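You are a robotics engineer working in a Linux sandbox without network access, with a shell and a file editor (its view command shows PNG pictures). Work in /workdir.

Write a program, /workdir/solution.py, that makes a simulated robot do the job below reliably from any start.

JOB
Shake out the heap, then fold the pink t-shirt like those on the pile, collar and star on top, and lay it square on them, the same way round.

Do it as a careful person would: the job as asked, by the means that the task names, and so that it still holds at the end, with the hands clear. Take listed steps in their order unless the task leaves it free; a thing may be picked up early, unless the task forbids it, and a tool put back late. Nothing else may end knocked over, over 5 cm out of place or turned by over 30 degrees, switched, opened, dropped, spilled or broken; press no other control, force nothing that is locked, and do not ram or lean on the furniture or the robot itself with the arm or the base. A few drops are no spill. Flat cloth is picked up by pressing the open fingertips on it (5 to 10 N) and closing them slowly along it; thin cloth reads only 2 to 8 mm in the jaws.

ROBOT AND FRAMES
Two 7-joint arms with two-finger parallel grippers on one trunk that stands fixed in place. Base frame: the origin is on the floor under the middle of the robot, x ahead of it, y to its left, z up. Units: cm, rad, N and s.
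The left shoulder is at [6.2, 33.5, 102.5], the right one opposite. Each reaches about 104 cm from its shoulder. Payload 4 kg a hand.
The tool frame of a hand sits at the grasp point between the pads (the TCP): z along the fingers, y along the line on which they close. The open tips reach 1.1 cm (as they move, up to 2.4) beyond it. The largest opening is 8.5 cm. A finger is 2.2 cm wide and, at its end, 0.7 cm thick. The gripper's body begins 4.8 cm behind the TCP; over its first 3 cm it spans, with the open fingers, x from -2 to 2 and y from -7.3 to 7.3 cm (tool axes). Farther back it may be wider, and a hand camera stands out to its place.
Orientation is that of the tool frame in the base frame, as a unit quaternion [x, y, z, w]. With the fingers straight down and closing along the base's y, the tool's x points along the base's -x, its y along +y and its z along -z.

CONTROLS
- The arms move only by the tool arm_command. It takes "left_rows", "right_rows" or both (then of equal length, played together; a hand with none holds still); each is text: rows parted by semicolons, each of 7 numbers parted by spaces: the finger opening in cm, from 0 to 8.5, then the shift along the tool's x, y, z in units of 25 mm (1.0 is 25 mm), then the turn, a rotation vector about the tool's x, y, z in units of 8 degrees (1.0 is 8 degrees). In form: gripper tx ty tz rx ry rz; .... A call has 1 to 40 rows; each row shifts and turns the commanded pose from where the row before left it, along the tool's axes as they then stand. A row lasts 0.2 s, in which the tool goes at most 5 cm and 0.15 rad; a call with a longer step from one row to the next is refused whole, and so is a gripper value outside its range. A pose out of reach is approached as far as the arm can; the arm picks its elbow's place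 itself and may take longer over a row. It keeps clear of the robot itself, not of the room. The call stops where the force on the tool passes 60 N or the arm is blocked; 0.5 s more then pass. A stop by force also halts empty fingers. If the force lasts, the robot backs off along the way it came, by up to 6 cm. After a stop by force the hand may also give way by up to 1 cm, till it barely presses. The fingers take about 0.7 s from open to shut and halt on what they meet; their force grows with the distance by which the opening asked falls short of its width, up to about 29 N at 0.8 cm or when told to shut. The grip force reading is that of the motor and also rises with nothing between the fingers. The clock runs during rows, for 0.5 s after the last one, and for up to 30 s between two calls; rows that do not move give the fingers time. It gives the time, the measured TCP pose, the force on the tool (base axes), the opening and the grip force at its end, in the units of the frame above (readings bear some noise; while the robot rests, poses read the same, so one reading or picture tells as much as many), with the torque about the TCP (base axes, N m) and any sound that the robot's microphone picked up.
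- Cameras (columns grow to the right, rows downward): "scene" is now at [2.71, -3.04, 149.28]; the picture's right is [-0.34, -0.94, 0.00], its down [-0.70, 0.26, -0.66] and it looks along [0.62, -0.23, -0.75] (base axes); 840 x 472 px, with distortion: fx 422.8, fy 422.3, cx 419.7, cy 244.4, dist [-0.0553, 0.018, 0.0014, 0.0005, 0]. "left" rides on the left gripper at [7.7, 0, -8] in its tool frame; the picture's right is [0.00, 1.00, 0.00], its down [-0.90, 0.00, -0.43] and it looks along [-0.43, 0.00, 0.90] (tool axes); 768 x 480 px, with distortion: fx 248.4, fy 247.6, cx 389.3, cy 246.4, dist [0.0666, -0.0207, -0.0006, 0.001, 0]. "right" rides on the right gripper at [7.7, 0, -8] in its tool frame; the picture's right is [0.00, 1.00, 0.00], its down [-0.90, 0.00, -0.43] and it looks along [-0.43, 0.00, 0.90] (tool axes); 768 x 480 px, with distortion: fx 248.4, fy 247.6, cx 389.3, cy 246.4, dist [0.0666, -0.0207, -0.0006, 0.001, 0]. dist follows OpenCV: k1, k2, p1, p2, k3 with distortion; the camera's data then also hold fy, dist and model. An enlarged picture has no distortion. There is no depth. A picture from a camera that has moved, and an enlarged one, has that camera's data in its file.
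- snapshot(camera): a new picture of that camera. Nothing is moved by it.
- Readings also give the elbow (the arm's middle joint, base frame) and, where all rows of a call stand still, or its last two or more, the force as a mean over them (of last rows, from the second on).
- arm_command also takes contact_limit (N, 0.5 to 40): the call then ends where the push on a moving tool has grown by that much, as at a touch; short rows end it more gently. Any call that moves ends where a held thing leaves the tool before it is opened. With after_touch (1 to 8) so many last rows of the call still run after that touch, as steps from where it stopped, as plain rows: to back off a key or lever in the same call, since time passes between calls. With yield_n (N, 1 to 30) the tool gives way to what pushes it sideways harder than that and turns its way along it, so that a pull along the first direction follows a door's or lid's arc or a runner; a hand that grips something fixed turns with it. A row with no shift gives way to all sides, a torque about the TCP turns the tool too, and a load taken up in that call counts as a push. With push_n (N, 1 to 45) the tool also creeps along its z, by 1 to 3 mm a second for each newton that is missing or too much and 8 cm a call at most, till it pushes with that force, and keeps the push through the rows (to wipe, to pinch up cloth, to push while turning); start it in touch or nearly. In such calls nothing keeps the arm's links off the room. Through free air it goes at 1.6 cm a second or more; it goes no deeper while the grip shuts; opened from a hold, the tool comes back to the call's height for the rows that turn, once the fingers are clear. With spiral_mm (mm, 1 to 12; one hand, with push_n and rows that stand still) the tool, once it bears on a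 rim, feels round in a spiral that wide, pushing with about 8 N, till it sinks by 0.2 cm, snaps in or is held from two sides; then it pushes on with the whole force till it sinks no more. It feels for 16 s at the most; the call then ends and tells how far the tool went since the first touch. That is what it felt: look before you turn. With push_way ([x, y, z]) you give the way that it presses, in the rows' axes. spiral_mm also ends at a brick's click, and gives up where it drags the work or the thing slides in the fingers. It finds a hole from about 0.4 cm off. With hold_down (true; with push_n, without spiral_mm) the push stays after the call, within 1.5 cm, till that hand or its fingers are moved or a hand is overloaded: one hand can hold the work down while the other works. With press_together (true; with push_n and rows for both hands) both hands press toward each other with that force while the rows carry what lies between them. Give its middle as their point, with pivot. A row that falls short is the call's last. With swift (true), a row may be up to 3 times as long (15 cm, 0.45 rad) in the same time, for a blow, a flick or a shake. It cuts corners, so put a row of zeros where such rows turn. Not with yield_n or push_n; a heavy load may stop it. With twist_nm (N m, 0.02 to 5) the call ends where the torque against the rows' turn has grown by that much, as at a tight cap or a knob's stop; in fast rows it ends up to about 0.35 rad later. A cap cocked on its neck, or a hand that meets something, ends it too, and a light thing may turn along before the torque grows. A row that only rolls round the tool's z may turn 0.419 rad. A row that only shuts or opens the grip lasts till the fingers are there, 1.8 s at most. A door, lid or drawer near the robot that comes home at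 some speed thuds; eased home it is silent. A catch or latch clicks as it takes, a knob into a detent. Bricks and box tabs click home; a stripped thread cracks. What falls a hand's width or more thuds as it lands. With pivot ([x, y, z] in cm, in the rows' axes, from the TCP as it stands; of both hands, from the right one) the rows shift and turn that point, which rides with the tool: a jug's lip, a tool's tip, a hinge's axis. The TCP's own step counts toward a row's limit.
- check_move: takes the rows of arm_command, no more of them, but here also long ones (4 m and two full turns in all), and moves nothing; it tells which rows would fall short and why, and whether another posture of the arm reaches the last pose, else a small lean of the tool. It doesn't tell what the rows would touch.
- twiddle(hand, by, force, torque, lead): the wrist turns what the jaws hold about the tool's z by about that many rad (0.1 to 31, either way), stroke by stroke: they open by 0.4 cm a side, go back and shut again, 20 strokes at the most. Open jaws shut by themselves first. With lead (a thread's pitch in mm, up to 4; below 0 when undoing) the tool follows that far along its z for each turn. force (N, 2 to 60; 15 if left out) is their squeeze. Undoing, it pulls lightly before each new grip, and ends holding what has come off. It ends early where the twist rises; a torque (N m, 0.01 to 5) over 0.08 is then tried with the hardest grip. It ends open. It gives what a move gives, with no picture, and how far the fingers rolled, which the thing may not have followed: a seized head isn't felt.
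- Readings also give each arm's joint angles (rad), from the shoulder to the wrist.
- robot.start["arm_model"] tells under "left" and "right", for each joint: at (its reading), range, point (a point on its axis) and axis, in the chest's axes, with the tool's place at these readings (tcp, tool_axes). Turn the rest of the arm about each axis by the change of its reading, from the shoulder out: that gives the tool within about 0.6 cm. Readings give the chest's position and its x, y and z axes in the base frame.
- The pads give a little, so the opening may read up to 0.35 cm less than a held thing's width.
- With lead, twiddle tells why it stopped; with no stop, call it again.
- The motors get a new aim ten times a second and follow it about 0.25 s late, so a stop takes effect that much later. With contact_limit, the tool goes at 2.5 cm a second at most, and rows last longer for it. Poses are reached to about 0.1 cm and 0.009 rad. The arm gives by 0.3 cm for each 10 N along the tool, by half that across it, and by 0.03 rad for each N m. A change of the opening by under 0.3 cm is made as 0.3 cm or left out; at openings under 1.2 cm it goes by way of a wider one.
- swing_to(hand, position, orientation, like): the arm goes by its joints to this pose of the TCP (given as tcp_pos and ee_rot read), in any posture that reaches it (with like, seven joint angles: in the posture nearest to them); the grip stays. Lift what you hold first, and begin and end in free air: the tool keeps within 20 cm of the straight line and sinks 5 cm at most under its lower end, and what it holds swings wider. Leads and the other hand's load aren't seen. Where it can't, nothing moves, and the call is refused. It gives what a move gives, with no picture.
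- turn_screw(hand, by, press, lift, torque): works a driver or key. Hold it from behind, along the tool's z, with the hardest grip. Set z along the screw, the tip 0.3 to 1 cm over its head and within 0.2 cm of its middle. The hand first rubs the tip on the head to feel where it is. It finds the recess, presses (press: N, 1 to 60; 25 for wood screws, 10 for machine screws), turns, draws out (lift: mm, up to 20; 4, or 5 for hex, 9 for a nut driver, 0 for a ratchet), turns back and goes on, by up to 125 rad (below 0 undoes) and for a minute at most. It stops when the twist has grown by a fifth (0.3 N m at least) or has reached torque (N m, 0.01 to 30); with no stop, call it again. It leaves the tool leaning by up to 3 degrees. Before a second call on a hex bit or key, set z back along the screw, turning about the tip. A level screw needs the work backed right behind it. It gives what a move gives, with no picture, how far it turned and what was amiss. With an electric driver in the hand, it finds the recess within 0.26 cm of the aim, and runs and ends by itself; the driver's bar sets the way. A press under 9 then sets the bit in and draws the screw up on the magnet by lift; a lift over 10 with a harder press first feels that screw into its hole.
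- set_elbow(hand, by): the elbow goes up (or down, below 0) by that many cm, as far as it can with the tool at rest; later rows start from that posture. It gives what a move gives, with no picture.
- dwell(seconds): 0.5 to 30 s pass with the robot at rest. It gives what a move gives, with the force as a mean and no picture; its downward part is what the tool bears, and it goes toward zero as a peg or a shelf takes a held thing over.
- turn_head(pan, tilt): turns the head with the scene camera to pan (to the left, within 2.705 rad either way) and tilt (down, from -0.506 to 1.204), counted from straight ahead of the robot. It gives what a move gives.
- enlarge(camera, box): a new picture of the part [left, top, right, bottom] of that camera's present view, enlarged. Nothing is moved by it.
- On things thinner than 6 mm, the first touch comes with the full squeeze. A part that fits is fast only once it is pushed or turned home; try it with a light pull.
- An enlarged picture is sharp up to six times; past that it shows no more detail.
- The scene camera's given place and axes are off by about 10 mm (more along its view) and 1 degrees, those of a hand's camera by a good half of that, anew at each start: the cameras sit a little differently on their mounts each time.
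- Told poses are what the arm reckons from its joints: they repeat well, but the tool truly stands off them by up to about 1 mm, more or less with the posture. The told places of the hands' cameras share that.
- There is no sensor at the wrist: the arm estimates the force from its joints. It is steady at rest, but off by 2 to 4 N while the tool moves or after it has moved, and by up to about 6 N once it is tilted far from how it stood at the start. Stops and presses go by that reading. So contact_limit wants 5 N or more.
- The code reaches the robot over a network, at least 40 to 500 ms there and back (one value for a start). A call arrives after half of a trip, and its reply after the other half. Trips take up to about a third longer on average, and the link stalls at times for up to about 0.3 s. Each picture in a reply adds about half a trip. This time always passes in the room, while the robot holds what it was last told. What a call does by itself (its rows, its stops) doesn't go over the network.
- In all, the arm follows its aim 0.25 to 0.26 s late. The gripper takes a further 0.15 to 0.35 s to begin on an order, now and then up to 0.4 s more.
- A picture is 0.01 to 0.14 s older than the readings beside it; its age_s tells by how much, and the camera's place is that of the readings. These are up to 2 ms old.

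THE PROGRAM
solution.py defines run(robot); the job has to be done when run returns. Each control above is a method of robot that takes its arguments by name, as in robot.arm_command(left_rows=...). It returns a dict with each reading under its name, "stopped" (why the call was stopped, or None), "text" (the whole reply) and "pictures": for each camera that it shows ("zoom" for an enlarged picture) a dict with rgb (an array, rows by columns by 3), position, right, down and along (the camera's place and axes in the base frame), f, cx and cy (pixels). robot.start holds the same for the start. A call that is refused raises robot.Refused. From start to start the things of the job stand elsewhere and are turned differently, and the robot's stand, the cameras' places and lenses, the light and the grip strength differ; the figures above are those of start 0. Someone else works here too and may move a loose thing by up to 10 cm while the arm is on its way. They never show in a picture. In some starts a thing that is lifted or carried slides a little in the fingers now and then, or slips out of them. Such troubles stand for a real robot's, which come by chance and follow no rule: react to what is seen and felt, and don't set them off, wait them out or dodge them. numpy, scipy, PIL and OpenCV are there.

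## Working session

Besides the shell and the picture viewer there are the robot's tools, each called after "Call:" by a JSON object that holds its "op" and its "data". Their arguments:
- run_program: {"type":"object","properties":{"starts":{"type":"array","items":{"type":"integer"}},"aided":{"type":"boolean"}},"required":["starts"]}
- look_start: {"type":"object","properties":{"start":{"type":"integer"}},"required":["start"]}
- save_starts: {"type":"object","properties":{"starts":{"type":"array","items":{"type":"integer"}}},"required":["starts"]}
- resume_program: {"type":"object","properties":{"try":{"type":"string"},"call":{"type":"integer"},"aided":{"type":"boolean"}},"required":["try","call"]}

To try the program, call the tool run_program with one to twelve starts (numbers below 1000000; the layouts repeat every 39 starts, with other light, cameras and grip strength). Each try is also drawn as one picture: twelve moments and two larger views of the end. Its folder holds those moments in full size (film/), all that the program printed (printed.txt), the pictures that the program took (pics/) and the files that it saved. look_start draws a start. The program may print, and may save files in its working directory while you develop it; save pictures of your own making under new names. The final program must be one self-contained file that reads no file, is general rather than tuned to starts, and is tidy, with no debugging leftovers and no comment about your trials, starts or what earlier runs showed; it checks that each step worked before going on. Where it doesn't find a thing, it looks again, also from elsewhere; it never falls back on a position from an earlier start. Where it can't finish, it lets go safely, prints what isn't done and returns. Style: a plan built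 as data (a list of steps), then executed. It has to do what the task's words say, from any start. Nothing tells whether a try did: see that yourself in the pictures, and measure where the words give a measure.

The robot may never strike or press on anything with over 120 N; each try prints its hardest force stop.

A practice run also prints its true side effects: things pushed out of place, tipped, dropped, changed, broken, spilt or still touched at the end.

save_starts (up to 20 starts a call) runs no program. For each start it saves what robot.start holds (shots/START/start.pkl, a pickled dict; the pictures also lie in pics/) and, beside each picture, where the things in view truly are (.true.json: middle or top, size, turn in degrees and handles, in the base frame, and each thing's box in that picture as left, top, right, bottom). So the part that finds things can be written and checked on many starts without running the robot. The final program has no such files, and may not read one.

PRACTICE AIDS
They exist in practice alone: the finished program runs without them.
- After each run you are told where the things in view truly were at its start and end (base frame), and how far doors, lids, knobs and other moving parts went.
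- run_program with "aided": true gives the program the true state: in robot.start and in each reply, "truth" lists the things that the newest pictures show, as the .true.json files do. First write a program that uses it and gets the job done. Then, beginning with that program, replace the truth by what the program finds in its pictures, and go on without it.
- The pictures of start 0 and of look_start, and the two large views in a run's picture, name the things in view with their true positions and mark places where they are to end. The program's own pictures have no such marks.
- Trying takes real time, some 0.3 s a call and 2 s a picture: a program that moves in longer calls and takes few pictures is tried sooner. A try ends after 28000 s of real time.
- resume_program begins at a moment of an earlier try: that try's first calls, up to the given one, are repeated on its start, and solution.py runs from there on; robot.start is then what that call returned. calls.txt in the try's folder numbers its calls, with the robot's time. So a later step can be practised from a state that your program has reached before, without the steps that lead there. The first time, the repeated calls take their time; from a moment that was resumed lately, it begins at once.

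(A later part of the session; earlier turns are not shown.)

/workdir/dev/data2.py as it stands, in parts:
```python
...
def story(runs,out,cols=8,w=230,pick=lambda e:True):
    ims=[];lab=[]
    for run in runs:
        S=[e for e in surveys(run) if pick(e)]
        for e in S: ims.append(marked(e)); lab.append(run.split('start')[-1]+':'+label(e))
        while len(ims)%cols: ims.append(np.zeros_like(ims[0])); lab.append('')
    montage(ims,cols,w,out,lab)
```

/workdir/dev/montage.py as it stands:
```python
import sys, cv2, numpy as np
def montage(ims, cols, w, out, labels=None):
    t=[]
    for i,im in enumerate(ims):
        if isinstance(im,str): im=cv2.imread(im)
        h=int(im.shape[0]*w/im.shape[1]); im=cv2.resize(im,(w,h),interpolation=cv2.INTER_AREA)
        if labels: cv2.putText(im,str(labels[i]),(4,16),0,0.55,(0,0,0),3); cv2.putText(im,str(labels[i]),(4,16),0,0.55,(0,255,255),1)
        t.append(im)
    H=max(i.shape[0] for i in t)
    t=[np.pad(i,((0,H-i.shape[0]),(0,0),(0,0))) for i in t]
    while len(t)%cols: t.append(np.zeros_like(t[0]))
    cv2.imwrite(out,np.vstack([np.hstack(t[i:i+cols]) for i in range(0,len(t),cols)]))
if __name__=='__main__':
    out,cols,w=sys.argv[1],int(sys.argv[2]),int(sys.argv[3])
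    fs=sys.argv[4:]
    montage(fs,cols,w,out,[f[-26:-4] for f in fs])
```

View /workdir/view/s50.png

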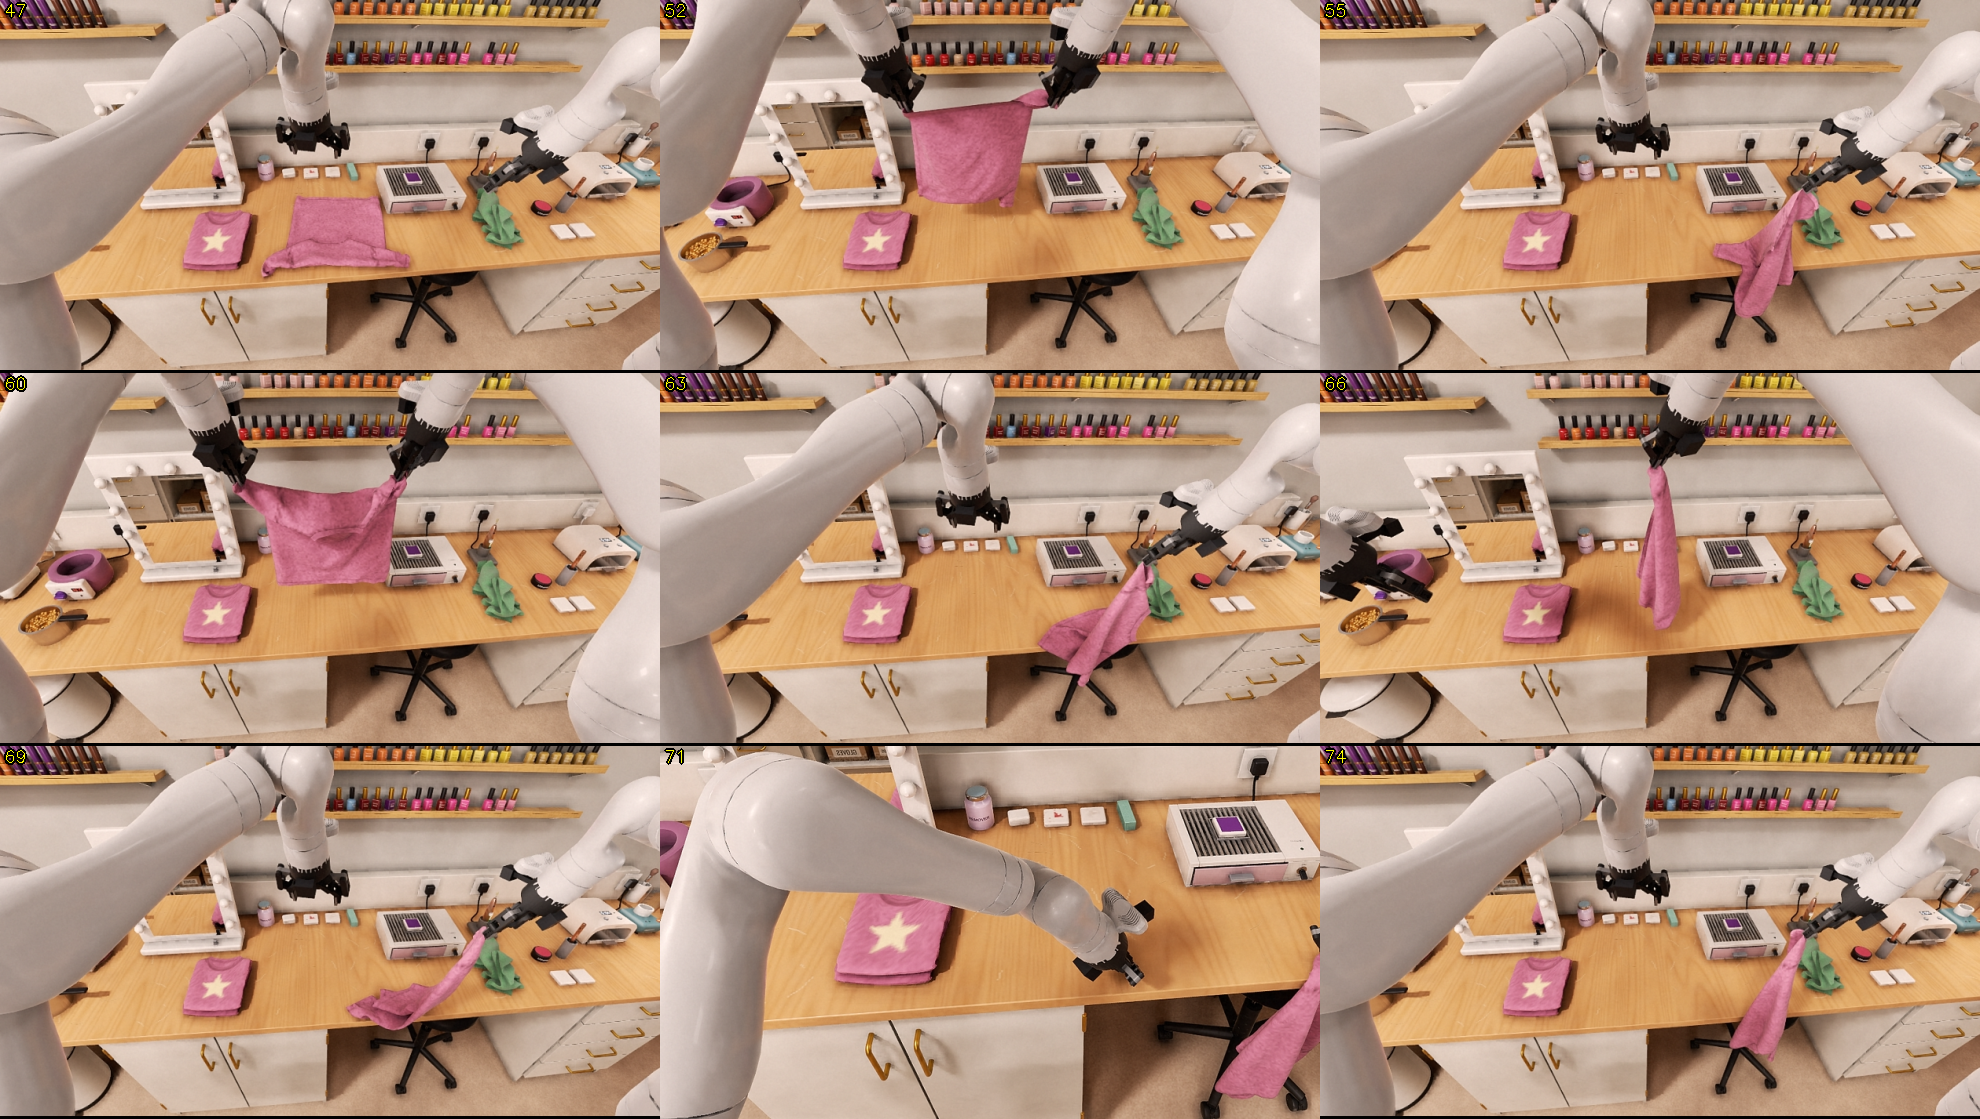

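```bash
cd /workdir; grep -v "^  P\|^  T" runs/012_start50/log.txt | cut -c1-260 | sed -n 1,140p
```

```text
STEP find the pile and the heap 0.0
#1 t=1.3 n=0 real=1 
#4 t=13.1 n=0 real=12 
SWING right [-0.138, 0.367, -0.042, 1.262, 0.016, 1.517, 0.881] [52.03, -38.02, 109.04]
#5 t=19.8 n=0 real=8 
SWING left [0.274, 0.4, 0.005, 1.21, -0.002, 1.532, 0.515] [52.0, 20.03, 109.06]
#8 t=22.5 n=4 real=3  l:[55.74, 18.0, 109.29] g8.51 F[-0.4, 2.8, 3.3] q[1.222, -0.171] r:[55.65, -14.0, 109.24] g8.51 F[-2.8, 0.5, -1.2] q[1.258, -0.166]
#11 t=24.8 n=3 real=2  l:[55.75, 33.95, 109.29] g8.51 F[-0.8, 2.0, 1.8] q[1.201, -0.098] r:[57.52, 1.78, 109.42] g8.51 F[-1.3, 1.3, -1.3] q[1.075, 0.374]
#14 t=27.9 n=5 real=2  l:[57.61, -1.97, 109.38] g8.51 F[-1.2, 1.8, 3.7] q[1.093, -0.286] r:[51.68, -36.06, 109.29] g8.51 F[-1.1, 1.4, -1.5] q[1.124, 0.749]
mount [-0.01, 0.31, 0.76, -1.31, 0.25, 0.93] 715 611
mount [0.44, 0.45, 0.46, 0.27, -0.62, -0.18] 403 258
pile [66.21, 27.27] -3.29 21.8 18.6 80.6 star [-2.39, -0.06] 41.31
#17 t=31.3 n=2 real=3  l:[57.56, -3.88, 116.39] g8.51 F[-1.5, 0.4, 3.6] q[1.34, -0.284] r:[49.71, -45.02, 111.36] g8.51 F[-0.7, 1.1, -1.3] q[1.264, 1.011]
SURVEY 360.31 [52.25, -36.75] [73.25, -11.25]
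STEP shake out the heap 31.3
PINCH {'right': ([63.0, -24.8], [0.0, 0.0, -1.0], 20)}
#20 t=37.2 n=14 real=44  l:[49.63, 35.13, 111.34] g8.51 F[-2.1, 1.8, 3.1] q[1.154, 0.635] r:[63.01, -24.72, 82.19] g0.59 F[-0.7, 2.0, 0.2] q[1.094, 0.611]
#21 t=41.7 n=12 real=52  l:[45.63, 41.1, 111.34] g8.47 F[-1.5, 1.9, 3.0] q[1.185, 0.806] r:[60.65, -8.53, 129.59] g0.52 F[-1.2, 0.7, -1.1] q[1.41, 0.222]
HANG 21.5 False
#23 t=48.9 n=23 real=64  l:[57.57, -3.75, 116.43] g8.47 F[-1.3, 2.4, 3.5] q[1.333, -0.321] r:[49.66, -44.99, 111.36] g8.51 F[-2.0, 1.5, -1.1] q[1.25, 0.983]
SURVEY 434.94 [50.25, -20.5] [73.25, 7.75]
STEP shake out the heap 48.9
PINCH {'right': ([67.0, 6.5], [-0.02, 0.34, -0.94], -87)}
#26 t=56.8 n=15 real=34  l:[49.66, 35.16, 111.33] g8.47 F[-0.3, 1.7, 0.4] q[1.154, 0.63] r:[67.01, 5.89, 79.8] g0.41 F[-1.4, 1.6, 2.9] q[1.288, -1.555]
#27 t=62.4 n=14 real=75  l:[45.69, 41.08, 111.31] g8.51 F[-1.0, 2.1, 3.3] q[1.187, 0.806] r:[60.61, -8.49, 129.62] g0.41 F[-0.5, 1.2, -1.6] q[1.372, -0.063]
HANG 46.25 False
#29 t=70.0 n=25 real=63  l:[57.6, -3.9, 116.34] g8.51 F[-3.1, 1.8, 3.4] q[1.333, -0.351] r:[49.63, -45.1, 111.39] g8.51 F[-1.1, 2.4, -0.4] q[1.199, 0.789]
SURVEY 450.5 [57.0, -40.0] [72.5, 7.75]
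STEP spread it face down 70.0
SHOWS 1 1.0 4.03 -174.19
SHOWS 3 1.0 2.28 -175.51
PAIR False [(-1.2, 'corners')]
PINCH {'left': ([62.1, 5.5], [0.17, -0.04, -0.98], -12), 'right': ([64.3, -38.1], [0.17, -0.01, -0.98], -5)}
#32 t=74.6 n=13 real=46  l:[61.77, 5.53, 79.81] g0.33 F[0.3, 0.6, 6.7] q[0.74, -0.141] r:[64.19, -37.74, 80.08] g0.63 F[-0.6, 2.8, 8.5] q[0.634, -0.133]
#33 t=77.3 n=6 real=40  l:[63.02, 12.7, 117.49] g0.33 F[-0.4, 1.9, 2.8] q[1.283, -0.016] r:[63.01, -27.34, 117.6] g0.59 F[-1.1, 0.2, -1.1] q[1.241, 0.122]
#34 t=81.8 n=15 real=49 stopped in row 10 (right hand): the force on the tool changed by as mu l:[62.96, 12.32, 117.47] g0.33 F[-1.2, 0.2, 2.4] q[1.279, -0.012] r:[62.98, -35.65, 117.61] g0.59 F[-0.9, 4.4, 0.0] q[1.265, 0.332]
SPAN 46.4
#35 t=84.3 n=6 real=26  l:[63.03, 12.89, 117.72] g0.33 F[-2.4, 0.4, 2.8] q[1.281, -0.028] r:[63.04, -34.19, 117.62] g0.59 F[-1.2, 3.0, -0.9] q[1.257, 0.284]
HANG 19.5 False
#37 t=90.5 n=25 real=58  l:[57.67, -3.68, 116.41] g8.47 F[-2.0, 1.6, 1.4] q[1.342, -0.36] r:[49.63, -45.22, 111.48] g8.51 F[-0.8, 0.3, -0.2] q[1.203, 0.798]
SURVEY 582.0 [54.0, -36.25] [76.0, 13.25]
STEP spread it face down 90.5
SHOWS 1 1.0 3.24 179.79
SHOWS 3 1.0 3.48 -149.87
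PAIR False [(-1.2, 'corners')]
PINCH {'left': ([58.0, 11.6], [0.16, 0.06, -0.98], 21), 'right': ([74.7, -14.2], [0.15, 0.09, -0.98], 31)}
#40 t=95.4 n=14 real=28  l:[57.87, 11.71, 79.82] g0.3 F[0.3, 1.6, 6.7] q[0.684, -0.684] r:[74.67, -14.77, 79.74] g0.41 F[-0.8, 2.7, 4.3] q[0.998, 0.199]
#41 t=97.7 n=7 real=31  l:[62.96, 8.31, 125.64] g0.3 F[-2.2, 3.8, 3.1] q[1.564, -0.112] r:[63.12, -19.23, 125.49] g0.22 F[-2.1, 0.9, -0.6] q[1.477, -0.024]
#42 t=103.7 n=12 real=50  l:[63.14, 12.93, 125.64] g0.3 F[-0.7, 2.2, 2.6] q[1.587, -0.03] r:[63.21, -30.6, 125.56] g0.22 F[-1.6, 1.5, -2.0] q[1.543, 0.204]
SPAN 41.75
#43 t=106.7 n=6 real=28  l:[63.1, 12.95, 125.73] g0.3 F[-1.3, 0.6, 3.1] q[1.602, -0.028] r:[63.12, -29.57, 125.57] g0.22 F[-1.8, 1.7, -1.6] q[1.532, 0.178]
HANG 36.25 False
#45 t=113.5 n=27 real=68  l:[57.69, -3.68, 116.37] g8.51 F[-1.4, 2.7, 2.3] q[1.333, -0.379] r:[49.65, -45.24, 111.45] g8.51 F[-1.9, 0.0, -1.2] q[1.201, 0.824]
SURVEY 1047.88 [51.25, -32.0] [85.25, 13.5]
FLAT? 0.5 neck 1.9 off [-25.43, -20.45] -104.98 long 33.33 top -2.81 sleeves -24.23 15.61 narrowest 0.0
STEP spread it face down 113.5
SHOWS 1 1.0 0.5 -96.29
hem 0 inf
hem 2.5 inf
hem 5 inf
SHOWS 3 1.0 2.17 -35.94
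PAIR True [(-1.2, 'corners')]
PINCH {'left': ([83.8, 0.5], [0.35, -0.46, -0.82], -53), 'right': ([53.5, 12.5], [0.01, 0.34, -0.94], -91)}
#48 t=120.8 n=16 real=48  l:[83.04, 2.0, 79.76] g0.22 F[-2.8, 2.7, 7.1] q[0.71, 0.862] r:[54.17, 11.4, 79.81] g0.52 F[1.3, 2.3, 7.4] q[0.909, -1.644]
#49 t=124.7 n=9 real=70  l:[63.01, 9.29, 125.66] g0.22 F[-1.3, -0.3, 2.6] q[1.536, -0.112] r:[63.11, -20.08, 125.45] g0.48 F[-3.1, 2.1, -2.1] q[1.515, -0.079]
#50 t=127.3 n=13 real=48 stopped in row 5 (right hand): the force on the tool changed by as muc l:[62.97, 9.87, 125.69] g0.22 F[-0.4, -1.7, 3.3] q[1.56, -0.105] r:[62.96, -23.38, 125.49] g0.48 F[-2.3, 5.0, -3.3] q[1.518, -0.003]
SPAN 31.73
#51 t=130.1 n=6 real=61  l:[63.03, 10.73, 125.79] g0.22 F[0.1, -2.0, 2.4] q[1.62, -0.082] r:[63.17, -21.74, 125.76] g0.48 F[-3.5, 4.4, -1.2] q[1.529, -0.023]
HANG 32.0 False
#53 t=137.7 n=27 real=193  l:[57.62, -3.65, 116.25] g8.51 F[-0.3, 2.9, 4.7] q[1.33, -0.394] r:[50.1, -45.24, 111.13] g8.51 F[-0.5, 1.2, -1.3] q[1.173, 0.796]
SURVEY 474.94 [40.0, -60.0] [60.0, -26.0]
STEP spread it face down 137.7
SHOWS 1 1.0 2.55 73.05
SHOWS 3 1.0 2.29 142.24
PAIR False [(-1.2, 'corners')]
PINCH {'left': ([56.9, -30.1], [0.1, -0.64, -0.77], -81), 'right': ([53.3, -53.7], [0.17, -0.03, -0.98], -8)}
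#56 t=143.5 n=14 real=95  l:[56.69, -28.28, 79.69] g0.41 F[-3.0, 2.5, 7.3] q[0.435, 0.864] r:[54.07, -53.49, 79.89] g0.78 F[-1.0, 1.7, 9.6] q[0.48, 0.241]
   MISSED 1.23 {'left': [56.6, -28.6, 79.5], 'right': [52.9, -53.6, 79.5]} []
#57 t=146.4 n=9 real=71  l:[62.89, 4.95, 125.52] g0.37 F[-1.3, 2.7, 2.8] q[1.522, -0.206] r:[63.16, -15.85, 125.67] g0.78 F[-1.7, 1.0, -1.5] q[1.408, -0.134]
#58 t=150.3 n=8 real=58  l:[63.03, 12.88, 125.56] g0.37 F[-0.5, 2.2, 1.4] q[1.583, -0.066] r:[63.27, -23.89, 125.57] g0.78 F[-1.1, 1.5, -1.1] q[1.508, 0.042]
SPAN 34.84
#59 t=153.3 n=6 real=37  l:[63.1, 12.4, 125.61] g0.37 F[-1.1, 3.3, 1.1] q[1.59, -0.079] r:[63.28, -23.4, 125.65] g0.7 F[-1.7, 1.0, -1.3] q[1.513, 0.023]
HANG 34.25 False
#61 t=160.1 n=27 real=104  l:[57.53, -3.61, 116.39] g8.51 F[0.3, 2.4, 2.6] q[1.33, -0.417] r:[50.06, -45.26, 111.15] g8.51 F[-1.6, 1.3, -0.5] q[1.182, 0.812]
SURVEY 633.81 [40.0, -60.0] [62.75, -21.25]
STEP spread it face down 160.1
SHOWS 1 1.0 2.64 16.2
SHOWS 3 1.0 1.4 -173.34
SINGLE False []
PINCH {'right': ([53.0, -58.0], [0.0, 0.0, -1.0], -58)}
#64 t=165.7 n=14 real=138  l:[49.67, 35.44, 111.38] g8.51 F[-1.0, 2.5, 3.5] q[1.152, 0.607] r:[54.3, -58.07, 79.94] g0.59 F[-0.1, 2.9, 13.4] q[0.878, -0.188]
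   MISSED 1.44 {'left': [49.7, 35.1, 111.3], 'right': [53.0, -58.0, 79.3]} []
#65 t=170.7 n=14 real=73  l:[45.72, 41.38, 111.36] g8.47 F[-0.1, 1.5, 2.9] q[1.187, 0.805] r:[60.98, -8.78, 129.63] g0.41 F[-1.3, 1.1, -1.7] q[1.342, 0.061]
HANG 55.5 False
#67 t=178.3 n=25 real=76  l:[57.56, -3.63, 116.28] g8.47 F[-0.3, 2.8, 3.2] q[1.335, -0.435] r:[50.08, -45.34, 111.04] g8.51 F[-1.8, 1.4, -0.8] q[1.197, 0.876]
SURVEY 642.5 [40.0, -60.0] [61.75, -12.25]
STEP spread it face down 178.3
SHOWS 1 1.0 2.47 72.72
SHOWS 3 1.0 1.58 176.62
PAIR False [(-1.2, 'corners')]
PINCH {'left': ([54.7, -15.3], [0.25, -0.43, -0.87], -60), 'right': ([53.3, -51.1], [0.17, -0.02, -0.98], -6)}
#70 t=183.0 n=13 real=53  l:[54.14, -13.95, 79.57] g0.0 F[-4.4, 1.0, 8.0] q[0.234, 0.288] r:[54.0, -51.13, 79.91] g0.55 F[0.3, 2.6, 9.8] q[0.49, 0.576]
   MISSED 1.17 {'left': [54.1, -14.3, 79.6], 'right': [52.9, -51.1, 79.5]} []
TROUBLE a hand has no cloth in it
#72 t=186.7 n=11 real=34  l:[57.59, -3.63, 116.23] g8.51 F[0.2, 2.9, 3.0] q[1.333, -0.429] r:[50.03, -45.32, 111.07] g8.51 F[-1.1, 0.9, -2.3] q[1.197, 0.885]
SURVEY 297.31 [40.0, -60.0] [51.75, -27.75]
STEP spread it face down 186.7
SHOWS 1 1.0 2.07 90.05
SHOWS 3 1.0 2.08 162.34
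TROUBLE no part of the shirt lies on the table
#76 t=188.8 n=2 real=10  l:[57.62, -3.63, 116.19] g8.51 F[0.2, 2.9, 2.4] q[1.333, -0.429] r:[50.05, -45.33, 111.06] g8.51 F[-1.0, 0.8, -2.4] q[1.199, 0.885]
SURVEY 299.69 [40.0, -60.0] [52.75, -27.75]
STEP spread it face down 188.8
SHOWS 1 1.0 2.13 96.22
SHOWS 3 1.0 1.9 165.01
TROUBLE no part of the shirt lies on the table
#80 t=191.1 n=2 real=17  l:[57.62, -3.63, 116.19] g8.51 F[0.0, 3.0, 2.5] q[1.333, -0.429] r:[50.05, -45.33, 111.06] g8.51 F[-1.0, 0.9, -2.3] q[1.199, 0.885]
SURVEY 298.69 [40.0, -60.0] [52.75, -27.75]
STEP spread it face down 191.1
SHOWS 1 1.0 2.11 96.35
SHOWS 3 1.0 1.9 165.04
TROUBLE no part of the shirt lies on the table
#84 t=193.3 n=2 real=11  l:[57.62, -3.63, 116.19] g8.51 F[0.3, 3.1, 2.4] q[1.333, -0.429] r:[50.05, -45.33, 111.06] g8.51 F[-1.0, 0.9, -2.4] q[1.199, 0.885]
SURVEY 298.88 [40.0, -60.0] [52.75, -27.75]
STEP spread it face down 193.3
SHOWS 1 1.0 2.38 -1.76
SHOWS 3 1.0 1.89 164.71
TROUBLE no part of the shirt lies on the table
#88 t=195.5 n=2 real=16  l:[57.62, -3.63, 116.19] g8.51 F[0.2, 3.1, 2.2] q[1.333, -0.429] r:[50.05, -45.33, 111.06] g8.51 F[-1.0, 0.9, -2.4] q[1.199, 0.885]
SURVEY 298.88 [40.0, -60.0] [52.75, -27.75]
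STEP spread it face down 195.5
SHOWS 1 1.0 2.38 -2.39
SHOWS 3 1.0 1.9 165.0
TROUBLE no part of the shirt lies on the table
#92 t=197.7 n=2 real=18  l:[57.62, -3.63, 116.19] g8.51 F[0.2, 2.9, 2.4] q[1.333, -0.429] r:[50.05, -45.33, 111.06] g8.51 F[-1.0, 0.8, -2.3] q[1.199, 0.885]
SURVEY 298.62 [40.0, -60.0] [52.75, -27.75]
STEP spread it face down 197.7
SHOWS 1 1.0 2.37 -2.34
SHOWS 3 1.0 1.91 164.68
TROUBLE no part of the shirt lies on the table
```

```bash
cd /workdir; ls runs/012_start50/pics | tr '\n' ' ' | cut -c1-1500; echo; ls runs/012_start50 runs/012_start50/film; ls runs/012_start49/pics | tail -12; cat dev/resume.py; cat dev/resume.json; cat dev/data2.py
```

```text
000_left.json 000_left.png 000_right.json 000_right.png 000_scene.json 000_scene.png 002_left.json 002_left.png 003_right.json 003_right.png 008_left.json 008_left.png 009_right.json 009_right.png 011_left.json 011_left.png 012_right.json 012_right.png 015_left.json 015_left.png 016_right.json 016_right.png 018_left.json 018_left.png 019_right.json 019_right.png 022_left.json 022_left.png 023_scene.json 023_scene.png 027_scene.json 027_scene.png 030_left.json 030_left.png 031_scene.json 031_scene.png 036_scene.json 036_scene.png 039_left.json 039_left.png 040_scene.json 040_scene.png 047_scene.json 047_scene.png 050_left.json 050_left.png 051_scene.json 051_scene.png 058_scene.json 058_scene.png 061_left.json 061_left.png 062_scene.json 062_scene.png 069_scene.json 069_scene.png 072_left.json 072_left.png 073_scene.json 073_scene.png 079_scene.json 079_scene.png 081_left.json 081_left.png 082_scene.json 082_scene.png 086_scene.json 086_scene.png 088_left.json 088_left.png 089_scene.json 089_scene.png 091_zoom.json 091_zoom.png 093_left.json 093_left.png 094_scene.json 094_scene.png 095_zoom.json 095_zoom.png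 097_left.json 097_left.png 098_scene.json 098_scene.png 099_zoom.json 099_zoom.png 101_left.json 101_left.png 102_scene.json 102_scene.png 103_zoom.json 103_zoom.png 105_left.json 105_left.png 106_scene.json 106_scene.png 107_zoom.json 107_zoom.png 109_left.json 109_left.png 110_scene.json 110_scene.png 111_zoom.json 111_zoom.png 113_left.json 113_left.png 114_scene.json 

runs/012_start50:
calls.txt
film
film.png
log.txt
pics
printed.txt
solution.py

runs/012_start50/film:
00_0s.png
01_37s.png
02_63s.png
03_91s.png
04_114s.png
05_146s.png
06_171s.png
07_196s.png
08_209s.png
09_218s.png
10_225s.png
11_232s.png
135_left.json
135_left.png
139_zoom.json
139_zoom.png
140_right.json
140_right.png
142_left.json
142_left.png
144_left.json
144_left.png
145_zoom.json
145_zoom.png
import sys,re,json; sys.path.insert(0,'/workdir/dev'); import data2
cfg=json.load(open('/workdir/dev/resume.json'))[str(START)]
base='/workdir/runs/'+cfg['run']; L=open(base+'/log.txt').read().splitlines()
job.errors=dict(zip(HANDS,[np.array(json.loads(l[6:l.index(']')+1])) for l in L if l.startswith('mount')]))
v=[float(x) for x in re.findall(r'-?[\d.]+',[l for l in L if l.startswith('pile')][0])]
f=Frame(np.array(v[:2]),v[2]); job.pile=Pile(f,v[3],v[4],v[5],f.place(v[6:8]),None)
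job.holds=['one hand','one hand','hem']
for l in L:
    if l.startswith(('mount','pile')): log(l)
    if l.startswith('pile'): break
if 'flat' in cfg:
    job.seen=data2.pic([e for e in data2.surveys(base) if e['call']==cfg['flat']][0]); log('flat',job.lies_flat())
VAR.update(cfg.get('var',{})); index=cfg['index']; G['TIME_ALLOWED']=0 if index>2 else 1000
if 'stop' in cfg: del PLAN[cfg['stop']:]
job.survey()
{"22":{"run":"009_start22","flat":72,"index":6,"stop":7,"var":{"centred":0}}}
import re,glob,os,json,sys,numpy as np,cv2
sys.path.insert(0,'/workdir/dev'); sys.path.insert(0,'/workdir')
from geo import load,topview,project
from montage import montage
from cal import fixed
def entries(run):
    pics=sorted(f for f in glob.glob(run+'/pics/*.png') if not os.path.basename(f).startswith('000'))
    out=[];i=0;T=None;before=[];err=np.zeros(6);step=''
    for ln in open(run+'/log.txt'):
        ln=ln.rstrip()
        if not ln: continue
        m=re.match(r'  T (\d+) (\w+) (\[\[.*?\]\]) (\[.*?\]) (\S+) (\S+)',ln)
        if m: T=dict(C=np.array(json.loads(m[3])),N=np.array(json.loads(m[4])),open=float(m[5]),top=float(m[6])); continue
        m=re.match(r'  P (\d+) (\w+) (\w+)',ln)
        if m:
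            out.append(dict(call=int(m[1]),kind=m[2],cam=m[3],file=pics[i],after=[],before=before,err=err,step=step,**(T or {}))); i+=1; T=None; before=out[-1]['after']
        else:
            if ln.startswith('mount') and not err.any(): err=np.array(json.loads(ln[6:ln.index(']')+1]))
            if ln.startswith('STEP'): step=ln[5:]
            if out: out[-1]['after'].append(ln)
    return out
def surveys(run):
    E=entries(run); out=[]
    for i,e in enumerate(E):
        if any(a.startswith('SURVEY') for a in e['after']):
            s=E[i-1] if e['cam']=='scene' else e; s['log']=e['after']; out.append(s)
    return out
def pic(e): 
    p=load(e['file']); return fixed(p,e['err']) if e['cam']=='left' and e['kind']=='snapshot' else p
def marked(e,z=77.5,s=5,box=(42,98,-42,22)):
    im=topview(pic(e),z,*box,s=s,grid=False); c=lambda q:(int((box[3]-q[1])*s),int((box[1]-q[0])*s))
    if 'C' in e:
        for k,q in enumerate(list(e['C'])+[e['N']]): cv2.circle(im,c(q),3,[(255,0,0),(255,0,0),(0,255,0),(0,255,0),(0,255,255)][k],-1 if q[2]>77.45 else 1)
    for a in e.get('log',[]):
        if a.startswith('PINCH'):
            for v in eval(a[6:]).values(): cv2.drawMarker(im,c(v[0]),(0,0,0),1,9,2)
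    return im
def label(e): return f"{e['call']} "+' '.join(a.split()[0] for a in e.get('log',[]) if a.split()[0] in('HEM','TOP','PAIR','SINGLE','TROUBLE'))
def story(runs,out,cols=8,w=230,pick=lambda e:True):
    ims=[];lab=[]
    for run in runs:
        S=[e for e in surveys(run) if pick(e)]
        for e in S: ims.append(marked(e)); lab.append(run.split('start')[-1]+':'+label(e))
        while len(ims)%cols: ims.append(np.zeros_like(ims[0])); lab.append('')
    montage(ims,cols,w,out,lab)
```

```bash
cd /workdir; cat dev/montage.py; python - <<'E'
import sys; sys.path.insert(0,'dev')
from montage import montage
import glob,cv2,numpy as np
from PIL import Image
L=lambda f: np.array(Image.open(f).convert('RGB'))
ims=[];lab=[]
for f in ('069','073','082','089','094','114'):
    im=L(f'runs/012_start50/pics/{f}_scene.png')
    box=(420,60,540,150) if f=='069' else (570,200,690,290)
    ims.append(cv2.resize(im[box[1]:box[3],box[0]:box[2]],None,fx=5,fy=5,interpolation=cv2.INTER_CUBIC)); lab.append(f)
montage(ims,3,600,'view/s50b.png',lab)
ims=[];lab=[]
for s in (49,51,53,55):
    z=sorted(glob.glob(f'runs/012_start{s}/pics/*_zoom.png'))[-1]; l=sorted(glob.glob(f'runs/012_start{s}/pics/*_left.png'))[-1]
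    ims+= [cv2.resize(L(z),(768,480)),L(l)]; lab+=[str(s)]*2
montage(ims,4,500,'view/end12.png',lab)
E
```

```text
import sys, cv2, numpy as np
def montage(ims, cols, w, out, labels=None):
    t=[]
    for i,im in enumerate(ims):
        if isinstance(im,str): im=cv2.imread(im)
        h=int(im.shape[0]*w/im.shape[1]); im=cv2.resize(im,(w,h),interpolation=cv2.INTER_AREA)
        if labels: cv2.putText(im,str(labels[i]),(4,16),0,0.55,(0,0,0),3); cv2.putText(im,str(labels[i]),(4,16),0,0.55,(0,255,255),1)
        t.append(im)
    H=max(i.shape[0] for i in t)
    t=[np.pad(i,((0,H-i.shape[0]),(0,0),(0,0))) for i in t]
    while len(t)%cols: t.append(np.zeros_like(t[0]))
    cv2.imwrite(out,np.vstack([np.hstack(t[i:i+cols]) for i in range(0,len(t),cols)]))
if __name__=='__main__':
    out,cols,w=sys.argv[1],int(sys.argv[2]),int(sys.argv[3])
    fs=sys.argv[4:]
    montage(fs,cols,w,out,[f[-26:-4] for f in fs])
```

```bash
cd /workdir; python - <<'E'
import cv2
for f in ('view/s50b.png','view/end12.png'):
    cv2.imwrite(f,cv2.imread(f)[:,:,::-1])
E
```

```text
(no output)
```

View /workdir/view/s50b.png

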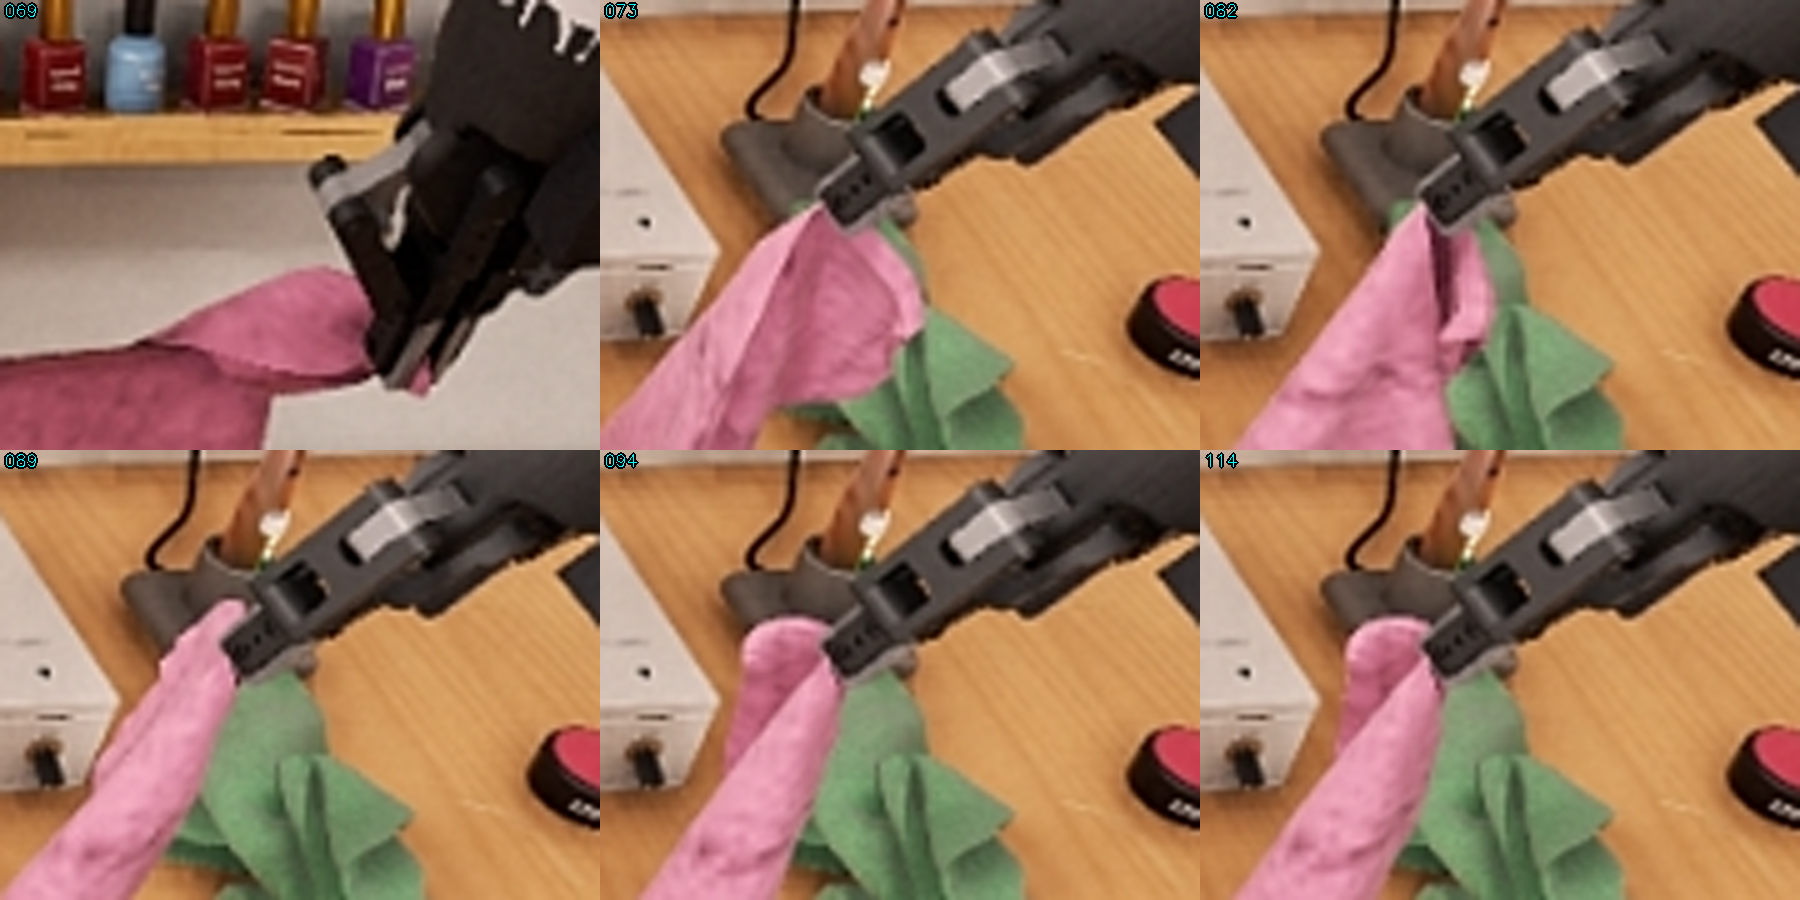

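View /workdir/view/end12.png

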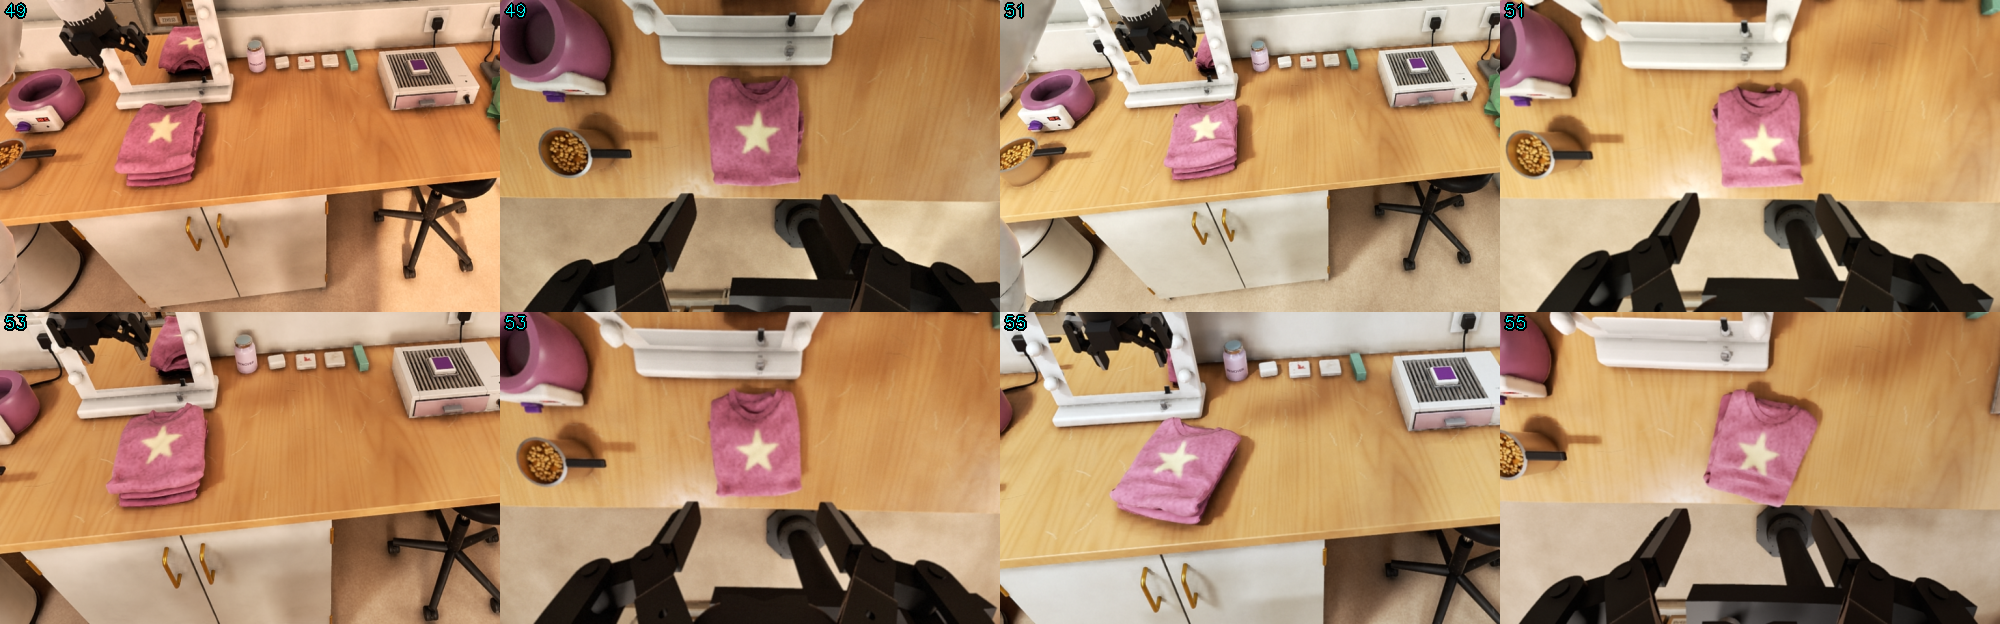

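```bash
cd /workdir; python - <<'E'
import sys; sys.path.insert(0,'dev')
import data2
data2.story([f'runs/012_start{s}' for s in (48,57,47,52)],'view/story12.png',cols=9,w=220,pick=lambda e: not e['step'].startswith(('turn','fold','lay')))
E
for s in 48 57; do echo == $s; grep "^SHOWS\|^FLAT\|^hem\|^top\|^HEM\|^TOP\|^PAIR\|^SINGLE\|^SPAN\|^HANG\|TROUBLE\|^STEP\|^pile" runs/012_start$s/log.txt | cut -c1-170; done
```

```text
== 48
STEP find the pile and the heap 0.0
pile [66.94, 35.58] -0.34 21.8 18.1 80.57 star [-2.43, 0.19] 41.0
STEP shake out the heap 35.6
HANG 32.75 False
STEP shake out the heap 54.9
HANG 48.75 False
STEP spread it face down 75.6
SHOWS 1 1.0 2.71 -16.57
SHOWS 3 1.0 1.22 -1.2
PAIR False [(-1.2, 'corners')]
SPAN 43.32
HANG 23.0 False
STEP spread it face down 98.0
SHOWS 1 1.0 3.59 169.44
SHOWS 3 1.0 2.67 176.82
PAIR False [(-1.2, 'corners')]
SPAN 32.3
HANG 33.5 False
STEP spread it face down 122.2
SHOWS 1 1.0 0.94 -17.85
hem 0 0.12
SHOWS 3 1.0 1.6 126.86
HEM False [(0.0, 'hem')]
SPAN 28.95
HANG 44.0 False
FLAT? 0.65 neck 1.66 off [-16.35, 19.61] 63.38 long 36.84 top -1.77 sleeves -29.61 15.02 narrowest 0.0
STEP spread it face down 146.3
SHOWS 1 1.3 0.65 76.27
hem 0 5.87
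SHOWS 3 0.62 2.15 17.12
PAIR True [(-1.5, 'hem'), (-1.2, 'corners')]
SPAN 27.15
HANG 35.25 True
FLAT? 0.38 neck 0.53 off [-40.38, 0.2] -177.45 long 41.5 top 0.46 sleeves -23.31 18.76 narrowest 21.3
STEP spread it face down 172.2
SHOWS 1 1.0 0.38 -172.75
hem 0 0.15
SHOWS 3 1.0 0.85 -175.37
top 15.0 0.96
HEM True [(0.0, 'hem'), (np.float64(-0.1), 'shoulders')]
SPAN 26.84
HANG 30.75 True
STEP spread it face down 196.5
SHOWS 1 0.62 0.68 87.57
hem 0 2.17
SHOWS 3 0.62 1.68 72.48
top 15.0 1.16
HEM False [(0.5, 'hem'), (np.float64(-0.1), 'shoulders')]
SPAN 23.5
HANG 30.0 False
FLAT? 1.47 neck 3.68 off [-15.78, 14.39] 75.58 long 35.55 top -1.0 sleeves -24.87 16.87 narrowest 0.0
STEP spread it face down 221.2
SHOWS 1 0.62 2.12 16.08
SHOWS 3 0.62 0.43 8.67
top 15.0 0.14
TOP True [(np.float64(1.9), 'shoulders')]
SPAN 23.26
HANG 29.25 False
FLAT? 0.74 neck 0.84 off [-1.14, 0.6] 0.91 long 42.16 top 0.04 sleeves -15.84 17.08 narrowest 30.8
== 57
STEP find the pile and the heap 0.0
pile [65.86, 33.72] 3.04 21.8 18.4 80.52 star [-2.43, 0.11] 39.81
STEP shake out the heap 25.8
HANG 24.25 False
STEP shake out the heap 41.5
HANG 52.0 False
STEP spread it face down 59.8
SHOWS 1 1.0 3.11 167.74
SHOWS 3 1.0 1.28 -6.4
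PAIR False [(-1.2, 'corners')]
SPAN 39.79
HANG 24.25 False
STEP spread it face down 80.6
SHOWS 1 1.0 3.15 172.66
SHOWS 3 1.0 1.64 11.66
PAIR False [(-1.2, 'corners')]
SPAN 38.46
HANG 28.5 False
STEP spread it face down 103.4
SHOWS 1 1.0 2.38 179.16
SHOWS 3 1.0 2.65 171.41
PAIR False [(-1.2, 'corners')]
SPAN 33.52
HANG 38.75 False
STEP spread it face down 124.4
SHOWS 1 1.0 2.69 173.85
SHOWS 3 1.0 3.44 131.9
PAIR False [(-1.2, 'corners')]
SPAN 35.56
HANG 31.25 False
STEP spread it face down 146.5
SHOWS 1 1.0 3.62 175.51
SHOWS 3 1.0 3.82 169.2
SINGLE False []
HANG 46.0 False
STEP spread it face down 164.3
SHOWS 1 1.0 2.45 -172.56
SHOWS 3 1.0 2.87 165.31
PAIR False [(-1.2, 'corners')]
SPAN 39.65
HANG 32.0 False
STEP spread it face down 185.1
SHOWS 1 1.0 2.19 178.44
SHOWS 3 1.0 2.82 25.08
PAIR False [(-1.2, 'corners')]
SPAN 31.75
HANG 43.25 True
FLAT? 1.62 neck 1.07 off [-39.7, 2.86] -178.8 long 31.74 top -1.54 sleeves -15.38 23.43 narrowest 0.0
STEP spread it face down 205.4
SHOWS 1 1.0 1.62 178.84
SHOWS 3 1.0 0.65 -121.94
top 15.0 1.01
TOP False [(np.float64(1.9), 'shoulders')]
SPAN 28.74
HANG 44.25 False
STEP spread it face down 226.6
SHOWS 1 0.62 0.63 90.82
hem 0 1.69
SHOWS 3 0.62 1.84 104.31
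HEM False [(2.0, 'hem')]
SPAN 25.84
HANG 37.25 False
FLAT? 0.69 neck 0.52 off [-0.24, -0.03] 10.87 long 38.46 top 0.42 sleeves -21.36 21.4 narrowest 0.0
```

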